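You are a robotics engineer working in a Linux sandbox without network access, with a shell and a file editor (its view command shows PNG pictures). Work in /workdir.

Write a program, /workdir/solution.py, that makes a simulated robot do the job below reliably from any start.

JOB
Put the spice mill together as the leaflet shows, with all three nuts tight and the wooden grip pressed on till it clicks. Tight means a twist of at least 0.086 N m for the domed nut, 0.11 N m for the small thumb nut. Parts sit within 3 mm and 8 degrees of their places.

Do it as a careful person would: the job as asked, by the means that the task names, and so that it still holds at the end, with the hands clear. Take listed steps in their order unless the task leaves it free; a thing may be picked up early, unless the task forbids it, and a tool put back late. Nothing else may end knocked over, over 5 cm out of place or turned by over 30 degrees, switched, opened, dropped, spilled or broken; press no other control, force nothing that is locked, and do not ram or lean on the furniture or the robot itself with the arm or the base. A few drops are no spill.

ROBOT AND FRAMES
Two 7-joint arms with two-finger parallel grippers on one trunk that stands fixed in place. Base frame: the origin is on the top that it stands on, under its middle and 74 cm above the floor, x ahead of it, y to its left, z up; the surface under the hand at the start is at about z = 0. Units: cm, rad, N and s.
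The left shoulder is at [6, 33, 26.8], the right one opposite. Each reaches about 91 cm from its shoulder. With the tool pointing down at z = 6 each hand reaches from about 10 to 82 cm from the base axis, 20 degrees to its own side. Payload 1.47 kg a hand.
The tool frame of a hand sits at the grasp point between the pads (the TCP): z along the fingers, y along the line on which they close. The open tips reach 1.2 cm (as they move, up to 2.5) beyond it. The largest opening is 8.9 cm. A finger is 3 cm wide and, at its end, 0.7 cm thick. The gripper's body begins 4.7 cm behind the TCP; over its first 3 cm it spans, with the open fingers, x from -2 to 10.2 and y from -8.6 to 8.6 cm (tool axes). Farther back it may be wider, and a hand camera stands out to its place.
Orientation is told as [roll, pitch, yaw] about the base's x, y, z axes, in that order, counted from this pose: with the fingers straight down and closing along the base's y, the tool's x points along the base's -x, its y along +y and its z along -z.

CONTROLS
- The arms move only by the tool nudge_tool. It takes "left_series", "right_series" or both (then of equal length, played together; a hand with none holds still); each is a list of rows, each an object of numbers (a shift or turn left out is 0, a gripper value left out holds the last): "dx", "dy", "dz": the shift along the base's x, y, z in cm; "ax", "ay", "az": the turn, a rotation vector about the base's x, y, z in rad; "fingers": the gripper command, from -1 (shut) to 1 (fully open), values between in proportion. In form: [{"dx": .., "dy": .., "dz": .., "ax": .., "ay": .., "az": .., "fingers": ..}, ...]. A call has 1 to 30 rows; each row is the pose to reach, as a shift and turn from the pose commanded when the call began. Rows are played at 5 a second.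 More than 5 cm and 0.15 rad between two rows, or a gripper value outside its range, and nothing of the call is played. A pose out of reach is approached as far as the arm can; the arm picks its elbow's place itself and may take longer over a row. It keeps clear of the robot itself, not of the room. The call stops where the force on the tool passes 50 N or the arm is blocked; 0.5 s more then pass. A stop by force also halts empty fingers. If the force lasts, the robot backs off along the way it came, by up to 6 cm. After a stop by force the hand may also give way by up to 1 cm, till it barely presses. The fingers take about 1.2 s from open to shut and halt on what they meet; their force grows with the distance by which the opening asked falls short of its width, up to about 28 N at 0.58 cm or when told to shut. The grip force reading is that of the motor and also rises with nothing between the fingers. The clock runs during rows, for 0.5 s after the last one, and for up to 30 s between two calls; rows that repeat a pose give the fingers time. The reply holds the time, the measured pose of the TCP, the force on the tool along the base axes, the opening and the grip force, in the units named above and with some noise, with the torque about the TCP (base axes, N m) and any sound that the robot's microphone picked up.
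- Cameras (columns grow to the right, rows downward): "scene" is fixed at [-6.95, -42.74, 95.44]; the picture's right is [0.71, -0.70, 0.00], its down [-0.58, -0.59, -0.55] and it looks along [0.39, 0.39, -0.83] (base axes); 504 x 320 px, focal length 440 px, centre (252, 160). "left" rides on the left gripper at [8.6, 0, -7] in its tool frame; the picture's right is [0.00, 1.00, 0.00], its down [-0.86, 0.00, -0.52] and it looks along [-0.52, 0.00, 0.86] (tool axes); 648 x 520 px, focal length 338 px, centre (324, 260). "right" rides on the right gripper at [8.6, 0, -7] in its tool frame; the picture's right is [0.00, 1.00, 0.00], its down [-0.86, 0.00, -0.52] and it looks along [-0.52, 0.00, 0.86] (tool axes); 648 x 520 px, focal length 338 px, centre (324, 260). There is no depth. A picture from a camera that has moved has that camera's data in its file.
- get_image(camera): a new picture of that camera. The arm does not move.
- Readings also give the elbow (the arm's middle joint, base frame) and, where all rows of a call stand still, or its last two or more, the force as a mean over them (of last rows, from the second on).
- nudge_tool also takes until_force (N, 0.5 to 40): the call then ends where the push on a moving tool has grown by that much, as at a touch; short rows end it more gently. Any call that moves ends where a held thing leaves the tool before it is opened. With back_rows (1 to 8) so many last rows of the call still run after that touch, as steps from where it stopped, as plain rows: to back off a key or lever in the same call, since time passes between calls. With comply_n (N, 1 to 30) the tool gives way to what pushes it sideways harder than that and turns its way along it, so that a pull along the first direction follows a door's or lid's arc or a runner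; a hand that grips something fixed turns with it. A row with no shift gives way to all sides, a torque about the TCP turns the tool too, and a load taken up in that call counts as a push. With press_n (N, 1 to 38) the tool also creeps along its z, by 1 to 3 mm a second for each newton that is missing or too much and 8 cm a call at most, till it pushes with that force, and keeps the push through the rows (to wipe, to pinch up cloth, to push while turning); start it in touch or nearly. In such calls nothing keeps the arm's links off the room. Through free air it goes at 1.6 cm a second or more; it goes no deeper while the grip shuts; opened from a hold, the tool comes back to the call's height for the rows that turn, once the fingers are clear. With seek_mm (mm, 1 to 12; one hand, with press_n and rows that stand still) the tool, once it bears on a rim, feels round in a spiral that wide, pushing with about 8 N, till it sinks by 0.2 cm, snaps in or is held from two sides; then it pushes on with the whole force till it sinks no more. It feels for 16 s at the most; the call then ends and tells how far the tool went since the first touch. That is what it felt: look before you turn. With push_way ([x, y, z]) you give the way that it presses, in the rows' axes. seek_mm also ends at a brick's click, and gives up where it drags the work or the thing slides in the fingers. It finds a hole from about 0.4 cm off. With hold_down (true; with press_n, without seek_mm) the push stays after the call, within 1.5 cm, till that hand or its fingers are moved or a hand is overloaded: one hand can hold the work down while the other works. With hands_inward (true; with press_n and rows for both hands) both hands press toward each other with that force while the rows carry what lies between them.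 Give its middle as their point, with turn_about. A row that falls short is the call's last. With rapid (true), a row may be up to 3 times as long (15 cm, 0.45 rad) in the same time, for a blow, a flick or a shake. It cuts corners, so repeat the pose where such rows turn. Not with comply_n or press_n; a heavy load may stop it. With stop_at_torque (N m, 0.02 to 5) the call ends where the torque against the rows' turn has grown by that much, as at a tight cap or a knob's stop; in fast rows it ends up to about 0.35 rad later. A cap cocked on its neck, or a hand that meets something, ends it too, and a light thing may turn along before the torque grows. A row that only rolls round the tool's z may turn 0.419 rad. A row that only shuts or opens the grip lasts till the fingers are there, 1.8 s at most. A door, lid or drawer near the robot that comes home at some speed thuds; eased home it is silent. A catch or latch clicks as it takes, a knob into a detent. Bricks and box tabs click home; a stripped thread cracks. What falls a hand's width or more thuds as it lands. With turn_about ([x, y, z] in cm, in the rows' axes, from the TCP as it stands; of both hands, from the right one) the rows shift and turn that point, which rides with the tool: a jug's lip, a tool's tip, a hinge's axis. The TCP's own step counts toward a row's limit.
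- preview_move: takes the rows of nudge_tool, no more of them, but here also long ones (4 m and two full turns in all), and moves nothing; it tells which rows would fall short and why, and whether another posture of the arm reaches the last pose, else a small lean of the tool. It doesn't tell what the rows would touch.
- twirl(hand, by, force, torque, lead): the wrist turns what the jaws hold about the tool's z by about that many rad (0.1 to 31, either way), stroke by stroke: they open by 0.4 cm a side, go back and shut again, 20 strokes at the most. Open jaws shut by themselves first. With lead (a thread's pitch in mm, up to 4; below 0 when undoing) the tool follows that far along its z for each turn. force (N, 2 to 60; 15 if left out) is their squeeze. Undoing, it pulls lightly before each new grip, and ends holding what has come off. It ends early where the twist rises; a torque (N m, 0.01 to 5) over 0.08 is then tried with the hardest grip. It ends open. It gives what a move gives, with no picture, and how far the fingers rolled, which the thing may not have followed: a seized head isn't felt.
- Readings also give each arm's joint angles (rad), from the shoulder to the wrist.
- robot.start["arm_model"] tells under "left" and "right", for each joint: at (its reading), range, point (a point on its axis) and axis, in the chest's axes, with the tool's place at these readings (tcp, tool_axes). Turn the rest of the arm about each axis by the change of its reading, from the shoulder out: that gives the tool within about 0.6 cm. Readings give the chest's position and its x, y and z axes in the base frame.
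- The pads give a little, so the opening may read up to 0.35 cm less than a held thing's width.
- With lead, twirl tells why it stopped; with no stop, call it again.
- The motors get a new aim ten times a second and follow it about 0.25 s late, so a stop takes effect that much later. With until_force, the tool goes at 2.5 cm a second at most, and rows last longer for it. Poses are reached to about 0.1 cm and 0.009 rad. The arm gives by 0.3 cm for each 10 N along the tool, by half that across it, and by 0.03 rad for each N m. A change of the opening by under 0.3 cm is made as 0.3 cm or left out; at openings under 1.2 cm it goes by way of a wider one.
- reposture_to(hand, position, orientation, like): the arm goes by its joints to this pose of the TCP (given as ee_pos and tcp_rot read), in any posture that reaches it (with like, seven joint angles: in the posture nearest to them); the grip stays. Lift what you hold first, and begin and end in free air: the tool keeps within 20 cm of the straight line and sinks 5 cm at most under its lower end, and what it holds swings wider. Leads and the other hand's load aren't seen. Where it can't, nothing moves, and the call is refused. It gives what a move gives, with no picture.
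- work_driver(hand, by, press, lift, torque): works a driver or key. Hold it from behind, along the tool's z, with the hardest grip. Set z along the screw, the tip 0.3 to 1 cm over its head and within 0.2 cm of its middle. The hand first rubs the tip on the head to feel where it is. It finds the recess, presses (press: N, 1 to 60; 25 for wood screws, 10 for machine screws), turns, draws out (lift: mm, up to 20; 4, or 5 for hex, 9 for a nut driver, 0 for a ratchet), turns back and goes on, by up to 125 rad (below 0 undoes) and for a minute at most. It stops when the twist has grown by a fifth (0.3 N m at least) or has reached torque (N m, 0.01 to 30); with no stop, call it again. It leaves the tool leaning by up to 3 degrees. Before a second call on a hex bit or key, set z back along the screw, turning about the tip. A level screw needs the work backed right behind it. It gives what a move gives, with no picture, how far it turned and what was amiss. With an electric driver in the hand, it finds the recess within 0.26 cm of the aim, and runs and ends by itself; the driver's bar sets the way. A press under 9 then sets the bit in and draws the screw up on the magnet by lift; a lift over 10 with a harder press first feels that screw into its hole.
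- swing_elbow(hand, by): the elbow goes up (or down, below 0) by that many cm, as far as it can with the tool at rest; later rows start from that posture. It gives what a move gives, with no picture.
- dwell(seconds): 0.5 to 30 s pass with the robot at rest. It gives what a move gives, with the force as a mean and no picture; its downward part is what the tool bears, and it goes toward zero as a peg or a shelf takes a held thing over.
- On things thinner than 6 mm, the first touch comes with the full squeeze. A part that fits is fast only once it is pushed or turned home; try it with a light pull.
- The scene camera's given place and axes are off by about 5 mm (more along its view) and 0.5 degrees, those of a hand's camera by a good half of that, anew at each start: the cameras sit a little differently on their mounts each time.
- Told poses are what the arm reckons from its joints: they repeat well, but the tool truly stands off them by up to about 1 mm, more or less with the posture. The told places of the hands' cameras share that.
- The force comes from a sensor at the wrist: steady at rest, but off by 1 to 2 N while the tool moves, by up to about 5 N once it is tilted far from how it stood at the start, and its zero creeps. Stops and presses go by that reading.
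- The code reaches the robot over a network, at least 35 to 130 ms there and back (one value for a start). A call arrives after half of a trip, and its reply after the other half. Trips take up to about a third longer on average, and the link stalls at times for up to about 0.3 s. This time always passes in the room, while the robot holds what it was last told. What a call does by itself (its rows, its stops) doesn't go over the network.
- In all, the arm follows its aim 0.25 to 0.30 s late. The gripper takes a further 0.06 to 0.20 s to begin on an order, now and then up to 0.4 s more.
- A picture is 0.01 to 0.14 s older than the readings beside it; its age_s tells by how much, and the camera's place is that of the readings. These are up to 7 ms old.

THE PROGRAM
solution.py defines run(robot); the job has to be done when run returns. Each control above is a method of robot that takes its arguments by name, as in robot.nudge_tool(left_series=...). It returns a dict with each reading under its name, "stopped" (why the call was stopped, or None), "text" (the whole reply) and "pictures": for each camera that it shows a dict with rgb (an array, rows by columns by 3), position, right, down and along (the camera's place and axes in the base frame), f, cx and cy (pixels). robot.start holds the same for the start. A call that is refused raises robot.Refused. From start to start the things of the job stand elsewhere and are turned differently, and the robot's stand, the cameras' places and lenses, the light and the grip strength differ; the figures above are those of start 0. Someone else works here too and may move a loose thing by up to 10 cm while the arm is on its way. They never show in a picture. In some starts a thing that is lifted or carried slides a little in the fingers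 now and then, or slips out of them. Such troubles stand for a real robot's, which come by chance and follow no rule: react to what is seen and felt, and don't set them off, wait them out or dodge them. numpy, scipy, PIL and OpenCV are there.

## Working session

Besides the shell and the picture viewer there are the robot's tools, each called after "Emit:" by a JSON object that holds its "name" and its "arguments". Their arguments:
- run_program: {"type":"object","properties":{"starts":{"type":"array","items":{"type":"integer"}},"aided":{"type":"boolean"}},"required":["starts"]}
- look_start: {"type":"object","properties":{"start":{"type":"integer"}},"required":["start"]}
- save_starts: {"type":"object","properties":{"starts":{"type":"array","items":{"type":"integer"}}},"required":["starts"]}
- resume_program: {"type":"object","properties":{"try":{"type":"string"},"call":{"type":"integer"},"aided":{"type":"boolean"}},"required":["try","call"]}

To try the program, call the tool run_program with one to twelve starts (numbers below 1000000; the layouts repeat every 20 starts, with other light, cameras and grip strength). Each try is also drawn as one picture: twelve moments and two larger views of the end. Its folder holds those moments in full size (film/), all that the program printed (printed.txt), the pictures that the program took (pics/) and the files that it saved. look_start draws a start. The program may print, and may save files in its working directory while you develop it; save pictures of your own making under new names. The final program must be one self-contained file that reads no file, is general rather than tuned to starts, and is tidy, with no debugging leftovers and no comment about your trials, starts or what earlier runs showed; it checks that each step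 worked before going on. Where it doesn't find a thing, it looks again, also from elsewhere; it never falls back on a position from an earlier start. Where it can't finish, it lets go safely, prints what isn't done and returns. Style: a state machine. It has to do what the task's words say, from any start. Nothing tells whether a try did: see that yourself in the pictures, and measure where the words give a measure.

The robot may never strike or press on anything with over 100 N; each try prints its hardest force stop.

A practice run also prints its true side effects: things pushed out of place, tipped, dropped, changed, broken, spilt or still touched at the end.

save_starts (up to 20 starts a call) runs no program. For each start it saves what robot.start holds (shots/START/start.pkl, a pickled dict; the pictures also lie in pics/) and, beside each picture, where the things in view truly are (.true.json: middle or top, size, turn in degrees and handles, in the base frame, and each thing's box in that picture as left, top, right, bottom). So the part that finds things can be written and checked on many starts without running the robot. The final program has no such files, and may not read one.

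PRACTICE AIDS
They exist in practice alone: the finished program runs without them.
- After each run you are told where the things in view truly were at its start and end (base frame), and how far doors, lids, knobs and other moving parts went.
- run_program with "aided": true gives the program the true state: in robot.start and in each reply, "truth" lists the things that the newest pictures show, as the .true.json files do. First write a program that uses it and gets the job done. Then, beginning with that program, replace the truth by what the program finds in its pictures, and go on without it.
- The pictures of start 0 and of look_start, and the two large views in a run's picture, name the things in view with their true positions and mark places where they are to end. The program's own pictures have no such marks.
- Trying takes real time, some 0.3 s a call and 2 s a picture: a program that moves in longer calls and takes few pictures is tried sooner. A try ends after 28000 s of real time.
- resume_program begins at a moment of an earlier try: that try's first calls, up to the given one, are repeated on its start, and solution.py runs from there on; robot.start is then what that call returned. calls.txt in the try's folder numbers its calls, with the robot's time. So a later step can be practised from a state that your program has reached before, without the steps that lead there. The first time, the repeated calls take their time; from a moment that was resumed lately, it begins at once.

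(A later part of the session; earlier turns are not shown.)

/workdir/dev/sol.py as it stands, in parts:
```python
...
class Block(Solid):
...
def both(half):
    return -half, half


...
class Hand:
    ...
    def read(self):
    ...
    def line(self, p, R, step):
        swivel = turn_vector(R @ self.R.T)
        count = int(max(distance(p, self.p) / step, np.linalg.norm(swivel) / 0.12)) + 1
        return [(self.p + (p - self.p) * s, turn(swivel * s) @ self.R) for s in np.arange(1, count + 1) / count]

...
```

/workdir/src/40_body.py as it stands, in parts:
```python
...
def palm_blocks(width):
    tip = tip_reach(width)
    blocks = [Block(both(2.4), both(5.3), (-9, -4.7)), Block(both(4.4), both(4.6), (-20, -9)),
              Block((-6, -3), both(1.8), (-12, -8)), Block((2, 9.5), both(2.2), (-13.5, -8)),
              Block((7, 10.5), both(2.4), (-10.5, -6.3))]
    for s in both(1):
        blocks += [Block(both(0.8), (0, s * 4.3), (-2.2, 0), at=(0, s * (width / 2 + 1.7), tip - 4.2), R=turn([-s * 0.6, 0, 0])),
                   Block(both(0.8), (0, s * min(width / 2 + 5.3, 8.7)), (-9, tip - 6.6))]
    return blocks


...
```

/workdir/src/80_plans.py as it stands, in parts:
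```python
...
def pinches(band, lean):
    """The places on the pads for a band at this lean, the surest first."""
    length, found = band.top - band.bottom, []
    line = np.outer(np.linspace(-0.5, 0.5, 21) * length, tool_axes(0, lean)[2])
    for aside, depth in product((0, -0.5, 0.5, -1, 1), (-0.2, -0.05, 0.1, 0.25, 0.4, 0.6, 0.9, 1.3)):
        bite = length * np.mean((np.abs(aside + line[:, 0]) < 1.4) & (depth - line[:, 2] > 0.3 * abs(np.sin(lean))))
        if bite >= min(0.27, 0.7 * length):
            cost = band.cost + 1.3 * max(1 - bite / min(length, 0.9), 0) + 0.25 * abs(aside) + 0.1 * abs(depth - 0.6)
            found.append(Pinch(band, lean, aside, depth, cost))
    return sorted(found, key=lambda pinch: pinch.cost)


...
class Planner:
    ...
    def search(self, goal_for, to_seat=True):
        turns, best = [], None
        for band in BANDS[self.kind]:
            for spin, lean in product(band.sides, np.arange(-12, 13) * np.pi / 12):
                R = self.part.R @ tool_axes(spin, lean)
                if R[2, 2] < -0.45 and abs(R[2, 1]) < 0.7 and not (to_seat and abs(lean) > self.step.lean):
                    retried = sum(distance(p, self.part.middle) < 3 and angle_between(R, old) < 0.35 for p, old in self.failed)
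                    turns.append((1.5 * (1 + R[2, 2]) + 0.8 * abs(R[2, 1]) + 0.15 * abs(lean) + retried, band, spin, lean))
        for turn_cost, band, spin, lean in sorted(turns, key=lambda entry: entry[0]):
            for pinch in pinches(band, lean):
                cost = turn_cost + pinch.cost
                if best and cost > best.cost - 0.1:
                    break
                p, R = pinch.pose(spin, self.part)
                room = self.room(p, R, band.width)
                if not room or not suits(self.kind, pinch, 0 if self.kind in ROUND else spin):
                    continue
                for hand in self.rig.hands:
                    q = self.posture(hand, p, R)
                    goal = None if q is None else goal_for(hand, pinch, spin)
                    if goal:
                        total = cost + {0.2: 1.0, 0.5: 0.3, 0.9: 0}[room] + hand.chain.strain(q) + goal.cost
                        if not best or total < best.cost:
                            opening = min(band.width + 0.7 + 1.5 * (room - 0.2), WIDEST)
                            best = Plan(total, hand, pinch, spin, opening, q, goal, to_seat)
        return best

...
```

```bash
cd /workdir && cat src/10_shapes.py src/20_parts.py src/30_vision.py
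```

```text
from collections import Counter
from contextlib import suppress
from dataclasses import dataclass
from enum import Enum, auto
from functools import cached_property, lru_cache
from itertools import product

import cv2
import numpy as np
from scipy.linalg import block_diag

UP = np.array([0.0, 0.0, 1.0])


# ---------------------------------------------------------------- geometry (cm, rad)

def unit(v):
    v = np.asarray(v, float)
    return v / np.maximum(np.linalg.norm(v, axis=-1, keepdims=True), 1e-12)


def turn(vector):
    return cv2.Rodrigues(np.asarray(vector, float))[0]


def turn_vector(R):
    return cv2.Rodrigues(np.asarray(R, float))[0].ravel()


def about_y(angle):
    return turn([0, angle, 0])


def about_z(angle):
    return turn([0, 0, angle])


def wrap(angle, period=2 * np.pi):
    return (angle + period / 2) % period - period / 2


def heading(R):
    return np.arctan2(R[1, 0], R[0, 0])


def tilt(R):
    return np.arccos(np.clip(R[2, 2], -1, 1))


def swing(a, b):
    """The shortest rotation that takes direction a to direction b."""
    axis = np.cross(a, b)
    return turn(unit(axis) * np.arctan2(np.linalg.norm(axis), np.dot(a, b)))


def angle_between(A, B):
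    return np.linalg.norm(turn_vector(A @ B.T))


def distance(a, b):
    return np.linalg.norm(np.subtract(a, b))


def circle(count):
    return np.arange(count) * 2 * np.pi / count


def middles(lo, hi, gap):
    count = max(1, int(np.ceil((hi - lo) / gap)))
    return lo + (hi - lo) * (np.arange(count) + 0.5) / count, (hi - lo) / count


def crossing(P, ray, lo, hi):
    """Where rays enter and leave a block."""
    a, b = (lo - P) / (ray + 1e-9), (hi - P) / (ray + 1e-9)
    a, b = np.minimum(a, b), np.maximum(a, b)
    return np.maximum(np.maximum(a[..., 0], a[..., 1]), a[..., 2]), np.minimum(np.minimum(b[..., 0], b[..., 1]), b[..., 2])


# ---------------------------------------------------------------- shapes
# A line element is a row: point (3), direction (3), the normals on its two sides (3 + 3), length.

class Solid:
    def __init__(self, at=(0, 0, 0), R=np.eye(3)):
        self.at, self.R = np.array(at, float), R

    def inside(self, P):
        return self.holds((P - self.at) @ self.R)

    def lines(self, gap):
        E = self.own_lines(gap)
        E[:, :12] = (E[:, :12].reshape(-1, 3) @ self.R.T).reshape(-1, 12)
        E[:, :3] += self.at
        return E

    def skin(self, gap):
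        return self.own_skin(gap) @ self.R.T + self.at


class Turned(Solid):
    """A solid of revolution about z, given by its anticlockwise (r, z) outline."""
    CELL = 0.02

    def __init__(self, outline, **pose):
        super().__init__(**pose)
        self.outline = np.array(outline, float)
        self.corner = np.array([0, self.outline[:, 1].min() - 2 * self.CELL])
        cells = (self.outline - self.corner) / self.CELL
        self.section = np.zeros(cells.max(0).astype(int)[::-1] + 4, np.uint8)
        cv2.fillPoly(self.section, [np.round(cells * 16).astype(np.int32)], 1, shift=4)

    def holds(self, P):
        rows, columns = self.section.shape
        r = np.minimum(np.hypot(P[..., 0], P[..., 1]) / self.CELL + 0.5, columns - 1)
        z = np.clip((P[..., 2] - self.corner[1]) / self.CELL + 0.5, 0, rows - 1)
        return self.section[z.astype(int), r.astype(int)] > 0

    def own_lines(self, gap):
        def swept(rz, a):
            return np.c_[rz[0] * np.cos(a), rz[0] * np.sin(a), np.full(len(a), rz[1])]

        sides = np.roll(self.outline, -1, 0) - self.outline
        normals = unit(sides[:, ::-1] * [1, -1])
        rows = []
        for i, (point, side) in enumerate(zip(self.outline, sides)):
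            if point[0] > 0:
                a = circle(max(12, int(2 * np.pi * point[0] / gap)))
                rows.append(np.c_[swept(point, a), swept((1, 0), a + np.pi / 2), swept(normals[i - 1], a),
                                  swept(normals[i], a), np.full(len(a), a[1] * point[0])])
            if normals[i, 0] > 0.05:
                a = circle(40)
                places, length = middles(0, np.linalg.norm(side), gap)
                rows += [np.c_[swept(point + unit(side) * s, a), swept(unit(side), a), swept(normals[i], a - a[1] / 2),
                               swept(normals[i], a + a[1] / 2), np.full(len(a), length)] for s in places]
        return np.vstack(rows)

    def own_skin(self, gap):
        rings = []
        for a, b in zip(self.outline, np.roll(self.outline, -1, 0)):
            for r, z in np.linspace(a, b, int(np.linalg.norm(b - a) / gap) + 1, endpoint=False):
                angle = circle(int(2 * np.pi * r / gap) + 1)
                rings.append(np.c_[r * np.cos(angle), r * np.sin(angle), np.full(len(angle), z)])
        return np.vstack(rings)


class Block(Solid):
    def __init__(self, xs, ys, zs, **pose):
        super().__init__(**pose)
        self.lo, self.hi = np.sort(np.array([xs, ys, zs], float)).T

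    def holds(self, P):
        between = (P > self.lo) & (P < self.hi)
        return between[..., 0] & between[..., 1] & between[..., 2]

    def own_lines(self, gap):
        rows = []
        for i, j, k in ((0, 1, 2), (1, 2, 0), (2, 0, 1)):
            places, length = middles(self.lo[k], self.hi[k], gap)
            for a, sign_a in ((self.lo[i], -1), (self.hi[i], 1)):
                for b, sign_b in ((self.lo[j], -1), (self.hi[j], 1)):
                    E = np.zeros((len(places), 13))
                    E[:, [i, j, 3 + k, 6 + i, 9 + j, 12]] = a, b, 1, sign_a, sign_b, length
                    E[:, k] = places
                    rows.append(E)
        return np.vstack(rows)

    def own_skin(self, gap):
        axes = [np.linspace(a, b, int(np.ceil((b - a) / gap)) + 1) for a, b in zip(self.lo, self.hi)]
        P = np.stack(np.meshgrid(*axes), -1).reshape(-1, 3)
        return P[~self.holds(P)]


class Shape:
    """A union of solids less some cuts, with the edges that a camera can see of it."""

    def __init__(self, solids, cuts=(), gap=0.25):
        self.solids, self.cuts = solids, cuts
        self.skin = np.vstack([s.skin(0.25) for s in solids])
        self.lo, self.hi = self.skin.min(0), self.skin.max(0)
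        self.middle = (self.lo + self.hi) / 2
        self.radius = np.linalg.norm(self.skin - self.middle, axis=1).max()
        self.steps = np.cumsum(np.linspace(0.05, min(0.12 * self.radius, 0.8), 24))
        E = np.vstack([s.lines(gap) for s in (*solids, *cuts)])
        P, A, B = E[:, :3], E[:, 6:9], E[:, 9:12]
        bend = (A * B).sum(1, keepdims=True)
        sharp = bend[:, 0] < 0.72
        signs = np.array([[-1, -1], [-1, 1], [1, -1], [1, 1]])
        across = np.stack([A - bend * B, B - bend * A], 1) / np.maximum(1 - bend ** 2, 0.4)[:, None]
        filled = self.inside(P[:, None] + 0.05 * signs @ across)
        hollow = sharp & (filled.sum(1) == 3)
        flip = np.where(hollow[:, None], signs[filled.argmin(1)], -signs[filled.argmax(1)])
        A[sharp] *= flip[sharp, :1]
        B[sharp] *= flip[sharp, 1:]
        out = unit(A + B)
        real = np.where(sharp, filled.sum(1) % 2 == 1, self.inside(P - 0.06 * out) & ~self.inside(P + 0.06 * out))
        self.E, self.out, self.sharp, self.hollow = E[real], out[real], sharp[real], hollow[real]
        self.levels = (P * A).sum(1)[real], (P * B).sum(1)[real]

    def inside(self, P):
        hit = np.zeros(P.shape[:-1], bool)
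        for solid in self.solids:
            hit |= solid.inside(P)
        for cut in self.cuts:
            hit &= ~cut.inside(P)
        return hit

    def edges(self, eye):
        """Point, direction, outward direction and length of each edge in sight, and whether it is a contour."""
        a, b = self.E[:, 6:9] @ eye > self.levels[0], self.E[:, 9:12] @ eye > self.levels[1]
        k = np.flatnonzero(np.where(self.hollow, a & b, np.where(self.sharp, a | b, a != b)))
        P = self.E[k, :3] + 0.04 * self.out[k]
        k = k[~self.inside(P[:, None] + unit(eye - P)[:, None] * self.steps[:, None]).any(1)]
        return self.E[k, :3], self.E[k, 3:6], self.out[k], self.E[k, 12], (a != b)[k]


def tube(inner, outer, bottom, top, **pose):
    return Turned([(inner, bottom), (outer, bottom), (outer, top), (inner, top)], **pose)


def both(half):
    return -half, half


class Thing:
    def __init__(self, shape, R, t):
        self.shape, self.R, self.t = shape, R, np.array(t, float)

    @property
    def middle(self):
        return self.at(self.shape.middle)

    @property
    def skin(self):
        return self.at(self.shape.skin)

    def dots(self, count):
        return self.at(self.shape.skin[::len(self.shape.skin) // count + 1])

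    def at(self, P):
        return np.asarray(P) @ self.R.T + self.t

    def own(self, P):
        return (P - self.t) @ self.R

    def moved(self, shift=(0, 0, 0), R=np.eye(3)):
        """The thing turned about its middle and shifted."""
        return Thing(self.shape, R @ self.R, self.middle + shift - R @ self.R @ self.shape.middle)

    def placed(self, R, t):
        """The thing, so far given in a frame that stands at R and t, in the base frame."""
        return Thing(self.shape, R @ self.R, R @ self.t + t)

    def within(self, R, t):
        return Thing(self.shape, R.T @ self.R, (self.t - t) @ R)

    def hides(self, P, eye):
        Q = self.own(P)
        ray = unit(self.own(eye) - Q)
        enter, leave = crossing(Q, ray, self.shape.lo, self.shape.hi)
        near = np.maximum(enter, 0.15) < np.minimum(leave, distance(eye, P[0]))
        if near.any():
            reach = np.linspace(np.maximum(enter[near], 0.15), leave[near], 22, axis=1)[:, 1:-1]
            near[near] = self.shape.inside(Q[near, None] + ray[near, None] * reach[..., None]).any(1)
        return near


# ---------------------------------------------------------------- the things of the job
# Each has its origin under its middle; the box's x points to its back.

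BOARD_TOP, BOX_TOP, STUD_Y, SPINDLE_TOP, PIN_X = 0.8, 7.2, 6.8, 18.2, 8.55

SHAPES = {
    "box": Shape(
        [Block(both(6), both(8.2), (1.2, BOX_TOP)), Block(both(6.5), both(8.8), (0, 1.2)), tube(2.55, 3.2, BOX_TOP, 7.9)]
        + [Turned([(0, BOX_TOP), (0.9, BOX_TOP), (0.9, 8), (0.3, 8), (0.3, 9.5), (0, 9.5)], at=(0, y, 0)) for y in both(STUD_Y)],
        [Block(both(3.3), both(0.45), (BOX_TOP, 7.9)), Block((-6, 4), both(3), (1.2, 4.6)), tube(0, 0.65, 4.9, BOX_TOP)], gap=0.4),
    "drawer": Shape(
        [Block((-3.7, 5.5), both(2.8), (0, 3.2)),
         Turned([(0, 3.7), (0.35, 3.7), (0.35, 4.4), (0.8, 4.8), (0.8, 5.5), (0, 5.5)], at=(0, 0, 1.6), R=about_y(-np.pi / 2))],
        [Block((-3.25, 5.05), both(2.35), (0.45, 3.2))], gap=0.35),
    "spindle": Shape([tube(0, 0.6, 0, 11.25), Block(both(0.4), both(0.4), (11.25, 12.15)), tube(0, 0.3, 12.15, 13.3)]),
    "cone": Shape([Turned([(0.62, 0), (1.55, 0), (1.55, 0.8), (1.03, 2), (0.62, 2)])]),
    "ring": Shape([tube(1.8, 2.4, 0, 2)] + [Block((s * 2.3, s * 3.1), both(0.28), (0, 0.65)) for s in both(1)]),
    "hopper": Shape(
        [Turned([(2.52, 0), (2.9, 0), (2.9, 1.1), (3.9, 5), (3.55, 5), (2.52, 1.1)]), tube(0.69, 1.08, 3.2, 4)]
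        + [Block(both(1.11), (s * 2.7, s * 7.9), (0, 0.4)) for s in both(1)]
        + [Block(both(0.25), (s * 0.9, s * 3.3), (3.5, 4)) for s in both(1)],
        [tube(0, 0.38, 0, 0.4, at=(0, y, 0)) for y in both(STUD_Y)], gap=0.35),
    "thumb nut": Shape([Turned([(0.3, 0), (0.6, 0), (0.6, 1.04), (1.08, 1.04), (1.08, 2), (0.3, 2)])]),
    "cover": Shape([Turned([(0.69, 0), (3.45, 0), (3.45, 0.5), (3.9, 0.5), (3.9, 0.8), (1.18, 1.4), (1.18, 2.6), (0.69, 2.6)])], gap=0.35),
    "collar": Shape([tube(0.7, 1.3, 0, 1)]),
    "crank": Shape(
        [Block(both(1.1), both(1.1), (0, 1)), Block((1.1, 9.5), both(0.8), (0, 0.52)), tube(0, 0.25, 0.52, 2.4, at=(PIN_X, 0, 0))],
        [Block(both(0.45), both(0.45), (0, 1))]),
    "washer": Shape([tube(0.39, 1.15, 0, 0.3)]),
    "domed nut": Shape([Turned([(0.3, 0), (1.28, 0), (1.28, 1.05), (1.15, 1.05), (1.05, 1.5), (0.75, 1.95), (0.3, 2.2),
                                (0, 2.2), (0, 1.2), (0.3, 1.2)])]),
    "grip": Shape([Turned([(0.27, 0), (0.8, 0), (1.28, 1.18), (1.28, 2.6), (0.98, 3.2), (0.39, 3.5), (0, 3.5), (0, 2), (0.27, 2)])]),
    "board": Shape([Block(both(14), both(11), (0, BOARD_TOP))], gap=0.6),
    "holder": Shape([tube(0.7, 1.54, 0, 3)]),
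    "rails": Shape([Block(both(1.9), (s * 3.17, s * 3.83), (0, 0.85)) for s in both(1)]),
    "peg": Shape([tube(0, 0.8, -1, 0), tube(0, 0.28, 0, 0.7)]),
    "leaflet": Shape([Block((0, 0.3), both(21), (0, 32), R=about_y(0.6))], gap=1.0),
}

# What stands on each of the two boards, and the parts that are kept on it.
FITTINGS = [{"holder": (9, -7.2, BOARD_TOP)}, {"rails": (10, 2.5, BOARD_TOP), "peg": (-10, 7.5, 1.8)}]
KEPT_ON = {"spindle": "holder", "washer": "peg"}

# The small features that show how a nearly round part is turned, with the angle after which they repeat.
KEYS = {
    "spindle": (Shape([Block(both(0.4), both(0.4), (11.25, 12.15))], gap=0.12), np.pi / 2),
    "ring": (Shape([Block((s * 2.4, s * 3.1), both(0.28), (0, 0.65)) for s in both(1)], gap=0.12), np.pi),
}
ROUND = ("cone", "thumb nut", "cover", "collar", "washer", "domed nut", "grip")
SAME_WAY_UP = ("collar", "washer")

# From the largest part to the least: the length of edge that it shows, then its lightness, redness and yellowness.
LOOKS = {
    "hopper": (38, (-1.2, -0.7), (0.35, 0.85), (-0.3, -0.1)),
    "drawer": (21, (-0.5, 0.1), (-0.15, 0.05), (-0.05, 0.25)),
    "cover": (13, (-0.4, 0.4), (-0.3, -0.1), (-0.38, -0.17)),
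    "crank": (15, (-1.2, -0.3), (-0.4, 0), (-0.36, -0.15)),
    "spindle": (4.5, (-0.8, 0.4), (-0.4, -0.15), (-0.35, -0.1)),
    "washer": (3.5, (-0.5, 0.8), (-0.4, -0.1), (-0.4, -0.1)),
    "ring": (9, (-0.6, 0), (-0.4, -0.12), (-0.33, -0.1)),
    "cone": (5, (-0.6, 0.2), (-0.4, -0.12), (-0.36, -0.15)),
    "collar": (6, (-1.6, -0.5), (-0.3, 0.05), (-0.33, 0.03)),
    "domed nut": (5.5, (-1, -0.1), (-0.15, 0.2), (0.1, 0.8)),
    "thumb nut": (3.5, (-0.9, 0.5), (-0.25, 0.25), (-0.25, 0.8)),
    "grip": (2.5, (-0.2, 0.3), (-0.15, 0.03), (-0.05, 0.2)),
}
NAMES = {kind: ["left thumb nut", "right thumb nut"] if kind == "thumb nut" else [kind] for kind in LOOKS}
KIND = {name: kind for kind, names in NAMES.items() for name in names}


# ---------------------------------------------------------------- pictures and fits

class View:
    """One picture with its camera, and the robot's body and the known things that may be in the way."""

    def __init__(self, picture, side, mount, body, things):
        self.side, self.rgb, self.body, self.things = side, picture["rgb"], body, things
        self.told = np.array(picture["position"], float), np.array([picture[k] for k in ("right", "down", "along")], float).T
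        self.f, self.centre = picture["f"], np.array([picture["cx"], picture["cy"]]) - 0.5
        self.tone = cv2.GaussianBlur(np.sqrt(self.rgb.astype(np.float32) + 6), (0, 0), 0.7)
        self.set_mount(mount)

    def set_mount(self, mount):
        eye, R = self.told
        self.mount, self.eye, self.R = mount, eye + R @ mount[:3], R @ turn(mount[3:])

    def project(self, P):
        Q = (P - self.eye) @ self.R
        return self.f * Q[..., :2] / np.maximum(Q[..., 2:], 0.01) + self.centre

    def rays(self, uv):
        flat = (uv - self.centre) / self.f
        return np.concatenate([flat, np.ones(flat.shape[:-1] + (1,))], -1) @ self.R.T

    def sees(self, P, shape=None):
        seen = (np.abs(self.project(P) - self.centre) < self.centre - 4).all(1)
        seen[seen] = in_sight(P[seen], self.eye, self.body, self.things, shape)
        return seen

    def colours(self, P, shape=None):
        """Logarithms of red, green and blue at those of the points that are in sight."""
        P = P[self.sees(P, shape)]
        return np.log(sample(self.rgb, self.project(P)[None])[0] + 8.0) if len(P) else np.zeros((0, 3))

    @cached_property
    def edgels(self):
        """The picture's edge pixels: their rays, the directions of the edges on a level plane, their strengths."""
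        gx, gy = (cv2.Sobel(self.tone, cv2.CV_32F, *d, scale=0.125) for d in ((1, 0), (0, 1)))
        v, u = np.nonzero(cv2.Canny((200 * gx).astype(np.int16), (200 * gy).astype(np.int16), 25, 25, L2gradient=True))
        gx, gy = gx[v, u], gy[v, u]
        across = 0.5 * np.arctan2(2 * (gx * gy).sum(1), (gx ** 2 - gy ** 2).sum(1))
        power = (gx ** 2 + gy ** 2).sum(1)
        return np.c_[u, v], np.c_[-np.sin(across), np.cos(across)], power / (power + 0.6)


def in_sight(P, eye, body, things, shape):
    """Which points, lying on the given shape, are hidden neither by the robot nor by other things."""
    seen = np.ones(len(P), bool)
    for screen in [*body, *(thing for thing in things.values() if thing.shape is not shape)]:
        if seen.any():
            seen[seen] = ~screen.hides(P[seen], eye)
    return seen


def sample(image, uv):
    uv = uv.astype(np.float32)
    return cv2.remap(image, uv[..., 0], uv[..., 1], cv2.INTER_LINEAR, borderMode=cv2.BORDER_REPLICATE)


def edges_seen(thing, view):
    """The thing's edges that a picture shows, in its own frame, with their lengths as seen."""
    eye = thing.own(view.eye)
    P, along, out, length, contour = thing.shape.edges(eye)
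    seen = np.sqrt(np.maximum(1 - (along * unit(P - eye)).sum(1) ** 2, 0))
    keep = (seen > 0.25) & view.sees(thing.at(P + 0.05 * out), thing.shape)
    return P[keep], along[keep], out[keep], (length * seen)[keep], contour[keep]


def outline(thing, view, edges=None):
    """The thing's edges in a picture: points, pixels, outward normals, lengths as seen, and which are contours."""
    P, along, out, length, contour = edges or edges_seen(thing, view)
    P, along, out = thing.at(P), along @ thing.R.T, out @ thing.R.T
    uv = view.project(P)
    normal = unit((view.project(P + 0.01 * along) - uv)[:, ::-1] * [1, -1])
    normal *= np.where(((view.project(P + 0.01 * out) - uv) * normal).sum(1) < 0, -1, 1)[:, None]
    return P, uv, normal, length, contour


def matches(thing, view, edges, span):
    """For each edge: its point, pixels moved per cm, the distance to the picture's edge, and a weight."""
    P, uv, normal, length, contour = outline(thing, view, edges)
    if len(P) < 3:
        return np.zeros((0, 8))
    s = np.arange(-span - 1, span + 1.01, 0.5)
    profile = sample(view.tone, uv[:, None] + normal[:, None] * s[:, None])
    slope, s = np.linalg.norm(profile[:, 2:] - profile[:, :-2], axis=2), s[1:-1]
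    peak = (slope[:, 1:-1] >= slope[:, :-2]) & (slope[:, 1:-1] > slope[:, 2:])
    merit = peak * np.sqrt(slope[:, 1:-1]) * np.exp(-0.5 * (s[1:-1] / (0.8 * span)) ** 2)
    i, k, found = np.arange(len(P)), merit.argmax(1) + 1, merit.max(1) > 0
    before, top, after = slope[i, k - 1], slope[i, k], slope[i, k + 1]
    offset = s[k] + 0.25 * (before - after) / np.minimum(before - 2 * top + after, -1e-6)
    weight = 4 * length * np.where(contour, 1, 0.6) * top ** 2 / (top ** 2 + 0.6)
    Q = (P - view.eye) @ view.R
    gain = (np.c_[normal, -(normal * Q[:, :2]).sum(1) / Q[:, 2]] * view.f / Q[:, 2:]) @ view.R.T
    return np.c_[P, gain, offset, weight][found]


def solve(J, offset, weight, span, stiffness, pull):
    x = np.zeros(J.shape[1])
    for scale in (1.0, 0.6, 0.35, 0.35):
        w = weight / (1 + ((offset - J @ x) / (scale * max(span, 2))) ** 2) ** 2
        x = np.linalg.solve(stiffness + (J.T * w) @ J, (J.T * w) @ offset - stiffness @ pull)
    return x


# Ties hold a fit to where it began: one over the variances of its shift and its turn.
FREE = np.diag([0.5, 0.5, 0.5, 1, 1, 1]) ** 2
LEVEL = np.diag([0.5, 0.5, 300, 3000, 3000, 1]) ** 2
STANDING = np.diag([1, 1, 30, 50, 50, 300]) ** 2
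SHIFT_ONLY = np.diag([1, 1, 300, 3000, 3000, 3000]) ** 2
SWINGING = np.diag([1, 1, 3, 20, 20, 3]) ** 2
UNKNOWN_MOUNT = np.diag([3, 3, 3, 200, 200, 200]) ** 2
KNOWN_MOUNT = np.diag([10, 10, 10, 400, 400, 400]) ** 2


def grip_tie(closing, axis, free_spin):
    """A held part may slide between the pads and pivot on them, but stays square to them."""
    across = np.cross(closing, axis)
    turns = np.outer(closing, closing) * 10 ** 2 + np.outer(across, across) * 100 ** 2
    return block_diag(np.eye(3) * 2 ** 2 + np.outer(closing, closing) * 8 ** 2,
                      turns + np.outer(axis, axis) * (10 if free_spin else 150) ** 2)


def adjust(things, ties, views, spans, mount_tie=None):
    """Moves things onto their edges in the pictures. With a tie for the cameras' mounts, these give way too."""
    sides = sorted({view.side for view in views}) if mount_tie is not None else []
    stiffness, first = block_diag(*ties, *[mount_tie] * len(sides)), things
    drift = np.zeros((len(sides), 6))
    for k, span in enumerate(spans):
        if k % 3 == 0:
            pairs = [(i, view, edges_seen(thing, view)) for i, thing in enumerate(things) for view in views]
        rows = []
        for i, view, edges in pairs:
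            M = matches(things[i], view, edges, span)
            P, gain, J = M[:, :3], M[:, 3:6], np.zeros((len(M), len(things) + len(sides), 6))
            J[:, i] = np.c_[gain, np.cross(P - things[i].middle, gain)]
            if sides:
                J[:, len(things) + sides.index(view.side)] = -np.c_[gain @ view.R, np.cross(P - view.eye, gain) @ view.R]
            rows.append(np.c_[J.reshape(len(M), len(stiffness)), M[:, 6:]])
        A = np.vstack(rows)
        pull = [np.r_[a.middle - b.middle, turn_vector(a.R @ b.R.T)] for a, b in zip(things, first)]
        x = solve(A[:, :-2], A[:, -2], A[:, -1], span, stiffness, np.concatenate([*pull, *drift])).reshape(-1, 6)
        things = [thing.moved(step[:3], turn(step[3:])) for thing, step in zip(things, x)]
        drift += x[len(things):]
        for view in views if sides else []:
            view.set_mount(view.mount + x[len(things) + sides.index(view.side)])
    return things


def refine(thing, views, spans=(5, 3, 2, 1.5), tie=FREE):
    return adjust([thing], [tie], views, spans)[0]
```

```bash
cd /workdir && cat src/50_search.py; cat dev/t_dry.py dev/t_cone.py dev/t_bench.py
```

```text
# ---------------------------------------------------------------- searching for things

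class Relief:
    """How strongly the pictures agree on a level edge, for each place in a region and each direction."""
    WAYS, RISE = 8, 0.6

    def __init__(self, views, lo, hi, cell):
        self.views, self.lo, self.cell = views, np.array(lo, float), cell
        self.size = np.ceil((np.array(hi) - lo) / cell).astype(int)
        self.layers, self.sight = {}, {}

    def weights(self, z):
        """For each picture, how well it sees each place at about this height."""
        z = 3 * (z // 3) + 1.5
        if z not in self.sight:
            coarse = self.size // 5 + 1
            axes = [self.lo[k] + (np.arange(coarse[k]) + 0.5) * self.size[k] * self.cell / coarse[k] for k in (0, 1)]
            P = np.stack(np.meshgrid(*axes, [z], indexing="ij"), -1).reshape(-1, 3)
            maps = [view.sees(P) * np.maximum(unit(view.eye - P)[:, 2], 0) ** 2 for view in self.views]
            self.sight[z] = [m.reshape(coarse).astype(np.float32) for m in maps]
        return [cv2.resize(m, self.size[::-1]) for m in self.sight[z]]

    def layer(self, level):
        if level not in self.layers:
            z = level * self.RISE
            total, weights = np.zeros((self.WAYS, *self.size), np.float32), self.weights(z)
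            for view, weight in zip(self.views, weights):
                uv, along, strength = view.edgels
                a, b = (ray * (z - view.eye[2]) / np.minimum(ray[:, 2:], -1e-3)
                        for ray in (view.rays(uv), view.rays(uv + along)))
                cells = np.round(((a + view.eye)[:, :2] - self.lo) / self.cell).astype(int)
                k = np.flatnonzero(((cells >= 0) & (cells < self.size)).all(1))
                k = k[np.argsort(strength[k])]
                marks = np.zeros(total.shape, np.float32)
                way = self.way(b[k] - a[k])
                for step, share in ((-1, 0.6), (1, 0.6), (0, 1)):
                    marks[(way + step) % self.WAYS, cells[k, 0], cells[k, 1]] = share * strength[k]
                for plane, marked in zip(total, marks):
                    plane += weight * np.maximum(marked, 0.75 * cv2.dilate(marked, np.ones((3, 3))))
            total /= sum(weights) + 0.4
            self.layers[level] = (255 * np.maximum(total - 0.5 * total.mean(0), 0)).astype(np.uint8)
        return self.layers[level]

    def way(self, along):
        return np.round(np.arctan2(along[:, 1], along[:, 0]) * self.WAYS / np.pi).astype(int) % self.WAYS

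    def score(self, thing):
        """How well the thing's edges are met when it is shifted to each place."""
        P, along, _, length, contour = thing.shape.edges(thing.own(thing.middle + 300 * UP))
        P, along = thing.at(P), along @ thing.R.T
        share = np.cumsum(length * np.hypot(along[:, 0], along[:, 1]) * np.where(contour, 1, 0.5) * (P[:, 2] < self.ceiling))
        k = np.searchsorted(share, (np.arange(64) + 0.5) / 64 * share[-1])
        total = np.zeros(self.size, np.uint16)
        for (i, j), z, way in zip(np.round(P[k, :2] / self.cell).astype(int), P[k, 2], self.way(along[k])):
            source = self.layer(int(round(z / self.RISE)))[way, max(i, 0):self.size[0] + min(i, 0), max(j, 0):self.size[1] + min(j, 0)]
            total[max(-i, 0):max(-i, 0) + source.shape[0], max(-j, 0):max(-j, 0) + source.shape[1]] += source
        return (total >> 6).astype(np.uint8)

    def peaks(self, poses, count, each, taken=()):
        """A thing's few best poses at each of the best places that are not taken."""
        self.ceiling = min(pose.t[2] for pose in poses) + 9
        maps = np.zeros((len(poses), *self.size), np.uint8)
        for k, pose in enumerate(poses):
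            maps[k] = self.score(pose)
        best, reach, places = maps.max(0), int(0.8 / self.cell), []
        for thing in taken:
            cells = np.round((thing.skin[:, :2] - self.lo) / self.cell).astype(np.int32)
            cv2.fillConvexPoly(best, cv2.convexHull(cells[:, ::-1].copy()), 0)
        for _ in range(count):
            i, j = np.unravel_index(best.argmax(), best.shape)
            i0, j0 = max(i - reach, 0), max(j - reach, 0)
            window = maps[:, i0:i + reach + 1, j0:j + reach + 1]
            places.append([])
            for k in np.argsort(window.max((1, 2)))[::-1][:each]:
                spot = self.lo + self.cell * np.add(np.unravel_index(window[k].argmax(), window.shape[1:]), (i0, j0))
                places[-1].append(poses[k].moved([*spot, 0]))
            best[max(i - 2 * reach, 0):i + 2 * reach + 1, max(j - 2 * reach, 0):j + 2 * reach + 1] = 0
        return places


def resting(shape, R, floor):
    """The shape turned by R, with its middle over the origin and its lowest point on the floor."""
    return Thing(shape, R, [*-(R @ shape.middle)[:2], floor - (shape.skin @ R[2]).min()])


def leanings(*rings):
    return [turn(angle * np.array([np.cos(a), np.sin(a), 0])) for angle, count in rings for a in circle(count)]


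@lru_cache(None)
def poses_of(name):
    """The ways in which a thing may stand or lie."""
    if name in ("box", "board"):
        return [resting(SHAPES[name], about_z(a), 0) for a in circle(96)[:48]]
    if name == "leaflet":
        return [resting(SHAPES[name], about_z(a), 0) for a in np.linspace(-0.3, 0.3, 16)]
    tipped = leanings((0, 1), (0.35, 6))
    if name == "drawer":
        turns = [about_z(a) for a in circle(48)]
    elif name == "hopper":
        turns = [lean @ about_z(a) for a in circle(36)[:18] for lean in leanings((0, 1), (0.2, 4))]
    elif name == "crank":
        turns = [about_z(a) @ turn(v) for a in circle(40)
                 for v in ([0, 0, 0], [0.55, 0, 0], [-0.55, 0, 0], [0, 0.17, 0], [0, -0.17, 0], [np.pi, 0, 0])]
    elif name == "spindle":
        turns = leanings((np.pi / 2, 48))
    elif name == "ring":
        turns = [lean @ about_z(a) for a in circle(8)[:4] for lean in tipped + leanings((np.pi, 1))]
    elif name in ("cover", "washer"):
        turns = tipped + leanings((2.8, 6) if name == "cover" else (0.7, 8))
    else:
        turns = tipped + leanings((0.65, 10), (1.15, 12), (np.pi / 2, 16), (2.4, 10), (np.pi, 1))
    return [resting(SHAPES[name], R, floor) for R in turns for floor in (0, BOARD_TOP)]


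def support(thing, views):
    """The share of the thing's edges that the pictures show, and their worth summed over a picture."""
    found = whole = count = 0
    for view in views:
        P, uv, normal, length, contour = outline(thing, view)
        if len(P) < 8:
            continue
        along = normal[:, ::-1] * [1, -1]
        line = sample(view.tone, uv[:, None] + normal[:, None] * np.array([-1.2, -0.6, 0, 0.6, 1.2])[:, None])
        across = (((line[:, 2:] - line[:, :3]) / 1.2) ** 2).sum(2).max(1)
        ends = sample(view.tone, uv[:, None] + along[:, None] * np.array([-0.8, 0.8])[:, None])
        askew = (((ends[:, 1] - ends[:, 0]) / 1.6) ** 2).sum(1)
        weight = length * np.where(contour, 1, 0.5)
        found, whole, count = found + weight @ (across / (across + 6 * askew + 0.5)), whole + weight.sum(), count + 1
    return (found / whole, (found - 0.3 * whole) / (count + 0.5)) if count else (0, 0)


def best_views(thing, views):
    """Up to five pictures that show the thing largest and most freely."""
    P = thing.dots(20)
    worth = [view.sees(P, thing.shape).mean() / distance(view.eye, thing.middle) for view in views]
    return [views[k] for k in np.argsort(worth)[::-1][:5] if worth[k] > 0]


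def best_of(things, views):
    return max(things, key=lambda thing: support(thing, views)[1])


def tint(colours, wood):
    """Lightness, redness and yellowness against the table's wood."""
    return (colours - wood) @ np.array([[1 / 3, 1, 0], [1 / 3, -1, 1], [1 / 3, 0, -1]])


def shade(thing, views, woods):
    P = thing.dots(150)
    seen = [tint(view.colours(P[~thing.hides(P, view.eye)], thing.shape), woods[view.side]) for view in views]
    seen = [np.median(tints, 0) for tints in seen if len(tints) > 5]
    return np.median(seen, 0) if seen else np.full(3, 9.0)


def wood_colour(views):
    P = np.stack(np.meshgrid(np.linspace(5, 50, 30), np.linspace(-55, 55, 60), [0]), -1).reshape(-1, 3)
    colours = np.vstack([view.colours(P) for view in views])
    warmth = colours[:, 0] - colours[:, 2]
    low, high = np.percentile(warmth, [50, 85])
    return np.median(colours[(warmth > low) & (warmth < high)], 0)


def keyed(kind, thing, views):
    """The part turned about its axis to where the pictures show its tabs or its square."""
    key, period = KEYS[kind]
    angles = np.arange(-0.5, 0.5, 0.05 / period) * period
    seen = best_of([Thing(key, thing.R @ about_z(a), thing.t) for a in angles], views)
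    return Thing(thing.shape, seen.R, thing.t)


from lib import *
import lib
class Fake:
    class Refused(Exception): pass
    def __init__(s):
        s.start=S0; s.r={k:v for k,v in S0.items() if k!='pictures'}; s.n=0; s.strokes=0; s.pics=0
    def set(s,side,p,R,q):
        s.r.update({side+'_ee_pos':p,side+'_tcp_rot':to_angles(R),side+'_joint angles':q})
    def nudge_tool(s,left_series=None,right_series=None,**o):
        side='left' if left_series else 'right'; rows=left_series or right_series; s.n+=1
        assert len(rows)<=30,len(rows)
        p0=np.array(s.r[side+'_ee_pos']); R0=from_angles(s.r[side+'_tcp_rot']); q=np.array(s.r[side+'_joint angles']); text=''; pl,Rl=p0,R0
        for row in rows:
            p=p0+[row['dx'],row['dy'],row['dz']]; R=turn([row['ax'],row['ay'],row['az']])@R0
            a=turn_vector(Rl.T@R); assert distance(p,pl)<=5 and (np.linalg.norm(a)<=0.15 or (np.hypot(*a[:2])<1e-3 and abs(a[2])<0.419)),(p-pl,a); pl,Rl=p,R
            q2=CH[side].inverse(p,R,q,0.0)
            if q2 is None: text='out of reach'; break
            q=q2; s.set(side,p,R,q)
            if 'fingers' in row:
                w=(row['fingers']+1)*4.45
                if w==0 and s.state in('GRASP','SCREW'): w=s.job.plan.pinch.band.width
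                s.r[side+'_grip_width']=w
        s.r.update(text=text,stopped='torque' if 'stop_at_torque' in o else None,heard='snap'); s.r[side+'_ft_torque']=[0,0,.2]
        return dict(s.r)
    def reposture_to(s,hand,position,orientation,like):
        s.n+=1; p=np.array(position); R=from_angles(orientation); q=CH[hand].inverse(p,R,np.array(like))
        if q is None: raise s.Refused('no posture')
        s.set(hand,p,R,q); s.r['stopped']=None; return dict(s.r)
    def get_image(s,camera):
        s.pics+=1
        R=from_angles(s.r[camera+'_tcp_rot']); p=np.array(s.r[camera+'_ee_pos'])
        return {'pictures':{camera:dict(rgb=np.zeros((520,648,3),np.uint8),position=p+R@CAMERA_AT,right=R[:,1],down=R@[-.855,0,-.518],along=R@[-.518,0,.855],f=338,cx=324,cy=260)}}
lib.support=lambda t,v:(0.7,5); lib.best_of=lambda t,v:t[0]; lib.keyed=lambda k,t,v:t; lib.adjust=lambda t,*a:t
def locate(b,name,views):
    t=b.things[name]
    if KIND[name] in SAME_WAY_UP and t.R[2,2]<0: t=t.moved(R=turn(np.pi*t.R[:,0]))
    if KIND[name] in ROUND: t=Thing(t.shape,about_z(np.arctan2(t.R[1,2],t.R[0,2]))@about_y(tilt(t.R)),t.t)
    b.things[name]=t; return True
Bench.locate=locate
def bench(job,s):
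    th,bo=pickle.load(open(f'/tmp/bench{s}.pkl','rb')); b=job.bench; tr=survey_data(s)[1]
    b.boards=[Thing(SHAPES['board'],*x) for x in bo]
    for n,(R,t) in th.items(): b.things[n]=Thing(Shape([Block(both(10),both(7),(0,7.5))],gap=5) if 'nap' in n else SHAPES[KIND.get(n,n)],R,t)
    if 'collar' not in th: b.things['collar']=Thing(SHAPES['collar'],about_z(-.7)@about_y(.49),[46.7,-53,.56])
    for n,k in KIND.items():
        t=b.things[n]; e,tt=err(tr,k,t)
        if k in KEPT_ON: b.things[n]=Thing(t.shape,np.eye(3),b.things[KEPT_ON[k]].t); continue
        g=b.ground(n)
        if tt<3 or tt>177: b.things[n]=g.stand(t,np.pi*(tt>90))
        else:
            if k in ROUND: t=t.moved(R=about_z(np.arctan2(t.R[1,2],t.R[0,2]))@about_y(np.radians(tt))@t.R.T)
            b.things[n]=t
for s in map(int,sys.argv[1:]):
    r=Fake(); job=Job(r); r.job=job; bench(job,s); out=[]; T=Counter()
    for st in State:
        def wrapd(f,name):
            def g():
                r.state=name; t0=time.process_time()
                try: n=f()
                finally: T[name]+=time.process_time()-t0
                if name=='CHOOSE':
                    p=job.plan; R=p.pinch.pose(p.spin,job.part)[1]
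                    out.append(f"{job.step.name[:5]}:{p.hand.side[0]}{'' if p.to_seat else '>DOWN'} {p.cost:.1f} l{p.pinch.lean:.1f}"+(f" o{p.opening-p.pinch.band.width:.1f}" if p.opening-p.pinch.band.width<1 else '')+(f" d{p.goal.drop:.1f}" if p.goal.drop else ''))
                if name=='CARRY' and job.hand.other.parked: out.append('NOHELPER')
                return n
            return g
        if st is not State.FINISH: setattr(job,st.name.lower(),wrapd(getattr(job,st.name.lower()),st.name))
    print('---',s); job.run(State.SQUARE_BOX); print('; '.join(out)); print(r.n,r.pics,{k:round(v) for k,v in T.items() if v>1},flush=True)
import sys; sys.argv=sys.argv[:1]
exec(open('dev/t_dry.py').read())
r=Fake(); job=Job(r); bench(job,0); b=job.bench
b.things['spindle']=Thing(SHAPES['spindle'],b.box.R,b.box.at([0,0,4.9])); step=STEPS[2]
pl=Planner(job.rig,step,[]); band=BANDS['cone'][0]
for lean in np.arange(-3,4)*np.pi/12:
    for pi in pinches(band,lean):
        p,R=pi.pose(0,pl.part); room=pl.room(p,R,3.1)
        p,R=pi.pose(0,Thing(SHAPES['cone'],b.box.R,b.box.at(step.seat)))
        if min(pl.ground.gap(finger_dots(3.1)@R.T+p-7.2*UP+30*UP,.2)+9,(finger_dots(3.1)@R.T+p)[:,2].min()-7.2)>0: print(round(lean,2),pi.aside,pi.depth,round(pi.cost,2),room,suits('cone',pi,0),round(pl.ground.gap(finger_dots(3.7)@R.T+p,.2),2),round(pl.ground.gap(palm_dots(3.7)@R.T+p,.5),2))
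from lib import *
for s in map(int,sys.argv[1:]):
    log,tr=survey_data(s); b=Bench(); t0=time.process_time()
    vs=[View(e['pic'],e['side'],np.zeros(6),screens(e['last'],e['side']),b.things) for e in log]
    ok=b.find_fixtures(vs); t1=time.process_time()
    tb=[t for t in tr if t['name']=='spice mill box'][0]; tl=[t for t in tr if 'leaflet' in t['name']][0]
    print(s,ok,'box',round(err(tr,'box',b.box)[0],2),round(np.degrees(wrap(heading(b.box.R)-np.radians(tb['yaw']+90)))),'leaf',(b.things['leaflet'].t-tl['centre'])[:2],[(n,t.t[:2].round(0).tolist(),t.shape.solids[0].hi[:2].round(0).tolist()) for n,t in b.things.items() if 'nap' in n],[t['centre'] for t in tr if t['name'] not in TRUE],flush=True)
    b.find_parts(Relief(vs,*TABLE,0.25)); out=[]
    for n,k in KIND.items():
        if n not in b.things: out.append(n+' MISSING'); continue
        e,tt=err(tr,k,b.things[n]); th=b.things.pop(n); m=b.merit(k,th,vs,b.ground()); b.things[n]=th
        out.append(f"{k[:5]} {m:.1f}"+(f" ERR{e:.1f}" if e>.6 else '')+(f" T{tt:.0f}/{np.degrees(tilt(th.R)):.0f}" if abs(tt-np.degrees(tilt(th.R)))>15 else ''))
    print('    ',round(t1-t0,1),round(time.process_time()-t1,1),'; '.join(out),flush=True)
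    pickle.dump(({n:(t.R,t.t) for n,t in b.things.items()},[(t.R,t.t) for t in b.boards]),open(f'/tmp/bench{s}.pkl','wb'))
```

```bash
cd /workdir && export OMP_NUM_THREADS=1 OPENBLAS_NUM_THREADS=1 && python - <<'E'
import re
s=open('src/40_body.py').read()
s=s.replace("blocks = [Block(both(2.4), both(5.3), (-9, -4.7)), Block(both(4.4), both(4.6), (-20, -9)),","blocks = [Block((-2.1, 2.4), both(5.3), (-9, -4.7)), Block(both(4.4), both(4.6), (-20, -9)),")
open('src/40_body.py','w').write(s)
s=open('src/80_plans.py').read()
s=s.replace("product((0, -0.5, 0.5, -1, 1), (-0.2, -0.05, 0.1, 0.25, 0.4, 0.6, 0.9, 1.3))","product((0, *both(0.4), *both(0.7), *both(1)), (-0.25, -0.15, -0.05, 0.05, 0.15, 0.25, 0.4, 0.6, 0.9, 1.3))")
s=s.replace("np.arange(-12, 13) * np.pi / 12","np.arange(-16, 17) * np.pi / 16")
s=s.replace("depth - line[:, 2] > 0.3 * abs(np.sin(lean))","depth - line[:, 2] > 0.15 * abs(np.sin(lean))")
open('src/80_plans.py','w').write(s)
E
sed -i 's#np.arange(-3,4)\*np.pi/12#np.arange(-4,5)*np.pi/16#' dev/t_cone.py; python dev/t_cone.py
```

```text
-0.79 1 0.05 1.05 0 True -0.66 3.72
-0.59 1 0.05 1.05 0 True -0.58 1.95
-0.39 1 0.15 0.79 0 True -0.59 -2.93
-0.39 0.7 0.05 0.91 0 True -0.61 -2.95
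-0.39 0.4 -0.05 0.97 0 True -0.63 -2.97
-0.39 1 0.05 0.99 0 True -0.5 -2.83
-0.39 0.7 -0.05 1.04 0 True -0.52 -2.86
-0.39 1 -0.05 1.12 0 True -0.4 -2.74
-0.2 0.7 0.25 0.52 0 True -0.66 -4.11
-0.2 0.4 0.15 0.58 0 True -0.62 -4.07
-0.2 1 0.25 0.59 0 True -0.6 -4.21
-0.2 0.7 0.15 0.65 0 True -0.56 -4.02
-0.2 0 0.05 0.67 0 True -0.6 -3.98
-0.2 1 0.15 0.73 0 True -0.5 -4.11
-0.2 0.4 0.05 0.77 0 True -0.52 -3.98
-0.2 0.7 0.05 0.85 0 True -0.46 -3.92
-0.2 0 -0.05 0.87 0 True -0.5 -3.88
-0.2 1 0.05 0.92 0 True -0.4 -4.02
-0.2 -0.4 -0.05 0.97 0 True -0.58 -3.19
-0.2 0.4 -0.05 0.97 0 True -0.42 -3.88
-0.2 -0.7 -0.05 1.04 0 True -0.64 -3.24
-0.2 0.7 -0.05 1.04 0 True -0.36 -3.82
-0.2 1 -0.05 1.12 0 True -0.31 -3.92
0.0 0 0.4 0.08 0 True -0.66 -4.36
0.0 -0.4 0.4 0.18 0 True -0.66 -4.36
0.0 0.4 0.4 0.18 0 True -0.66 -4.36
0.0 -0.7 0.4 0.26 0 True -0.66 -4.36
0.0 0.7 0.4 0.26 0 True -0.66 -4.36
0.0 0 0.25 0.28 0.9 True -0.51 -4.21
0.0 -1 0.4 0.33 0 True -0.66 -4.36
0.0 1 0.4 0.33 0 True -0.66 -4.36
0.0 -0.4 0.25 0.38 0.9 True -0.51 -4.21
0.0 0.4 0.25 0.38 0.5 True -0.51 -4.21
0.0 -0.7 0.25 0.46 0.9 True -0.51 -4.21
0.0 0.7 0.25 0.46 0.5 True -0.51 -4.21
0.0 0 0.15 0.48 0.9 True -0.41 -4.11
0.0 -1 0.25 0.53 0 True -0.51 -4.21
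0.0 1 0.25 0.53 0.5 True -0.51 -4.21
0.0 -0.4 0.15 0.58 0.9 True -0.41 -4.11
0.0 0.4 0.15 0.58 0.5 True -0.41 -4.11
0.0 0 0.05 0.61 0.9 True -0.31 -4.01
0.0 -0.7 0.15 0.65 0.9 True -0.41 -4.11
0.0 0.7 0.15 0.65 0.5 True -0.41 -4.11
0.0 -0.4 0.05 0.71 0.9 True -0.31 -4.01
0.0 0.4 0.05 0.71 0.5 True -0.31 -4.01
0.0 -1 0.15 0.73 0 True -0.41 -4.11
0.0 1 0.15 0.73 0.5 True -0.41 -4.11
0.0 -0.7 0.05 0.79 0.9 True -0.31 -4.01
0.0 0.7 0.05 0.79 0.5 True -0.31 -4.01
0.0 0 -0.05 0.81 0.9 True -0.21 -3.91
0.0 -1 0.05 0.86 0.9 True -0.31 -4.01
0.0 1 0.05 0.86 0.5 True -0.31 -4.01
0.0 -0.4 -0.05 0.91 0.9 True -0.21 -3.91
0.0 0.4 -0.05 0.91 0.5 True -0.21 -3.91
0.0 -0.7 -0.05 0.98 0.9 True -0.21 -3.91
0.0 0.7 -0.05 0.98 0.5 True -0.21 -3.91
0.0 -1 -0.05 1.06 0.9 True -0.21 -3.91
0.0 1 -0.05 1.06 0.5 True -0.21 -3.91
0.2 -0.7 0.25 0.52 0 True -0.66 -4.11
0.2 -0.4 0.15 0.58 0 True -0.62 -4.07
0.2 -1 0.25 0.59 0.9 True -0.6 -4.21
0.2 -0.7 0.15 0.65 0.9 True -0.56 -4.02
0.2 0 0.05 0.67 0.5 True -0.6 -3.98
0.2 -1 0.15 0.73 0.9 True -0.5 -4.11
0.2 -0.4 0.05 0.77 0.9 True -0.52 -3.98
0.2 -0.7 0.05 0.85 0.9 True -0.46 -3.92
0.2 0 -0.05 0.87 0.5 True -0.5 -3.88
0.2 -1 0.05 0.92 0.9 True -0.4 -4.02
0.2 -0.4 -0.05 0.97 0.9 True -0.42 -3.88
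0.2 0.4 -0.05 0.97 0.5 True -0.58 -3.35
0.2 -0.7 -0.05 1.04 0.9 True -0.36 -3.82
0.2 0.7 -0.05 1.04 0 True -0.64 -3.19
0.2 -1 -0.05 1.12 0.9 True -0.31 -3.76
0.39 -1 0.15 0.79 0.9 True -0.59 -3.24
0.39 -0.7 0.05 0.91 0 True -0.61 -2.83
0.39 -0.4 -0.05 0.97 0 True -0.63 -2.86
0.39 -1 0.05 0.99 0.9 True -0.5 -3.15
0.39 -0.7 -0.05 1.04 0.9 True -0.52 -2.74
0.39 -1 -0.05 1.12 0.9 True -0.4 -3.06
0.59 -1 0.05 1.05 0.5 True -0.58 3.97
0.79 -1 0.05 1.05 0 True -0.66 1.22
```

```bash
cd /workdir && export OMP_NUM_THREADS=1 OPENBLAS_NUM_THREADS=1 && ls /tmp/bench*.pkl | wc -l; timeout 500 python dev/t_dry.py 0 1 2>&1 | tail -30
```

```text
20
CARRY: the right arm fell short
CARRY: the right arm fell short
CARRY: the right arm fell short
CARRY: the right arm fell short
CARRY: the right arm fell short
CARRY: the right arm fell short
CARRY: the right arm fell short
CARRY: the right arm fell short
CARRY: the right arm fell short
CARRY: the right arm fell short
CARRY: the right arm fell short
Not done: hopper, left thumb nut, right thumb nut, cover, collar, crank, washer, domed nut, grip.
drawe:r 0.3 l0.2; spind:r 0.0 l0.0; cone:l 1.9 l-0.6 d0.6; ring:l 0.8 l-0.6; hoppe:r 0.3 l0.0
143 42 {'FIND': 1, 'CHOOSE': 8, 'CARRY': 2}
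--- 1
GRASP: refused: no posture
CARRY: refused: no posture
CARRY: refused: no posture
CARRY: refused: no posture
CARRY: refused: no posture
CARRY: refused: no posture
CARRY: refused: no posture
CARRY: refused: no posture
CARRY: refused: no posture
CARRY: refused: no posture
CARRY: refused: no posture
CARRY: refused: no posture
Not done: cone, ring, hopper, left thumb nut, right thumb nut, cover, collar, crank, washer, domed nut, grip.
drawe:r 0.3 l0.0; spind:r 0.0 l0.0; spind:l 0.0 l0.0; cone:r 1.9 l-0.6 d0.6
89 23 {'FIND': 1, 'CHOOSE': 3, 'CARRY': 1}
```

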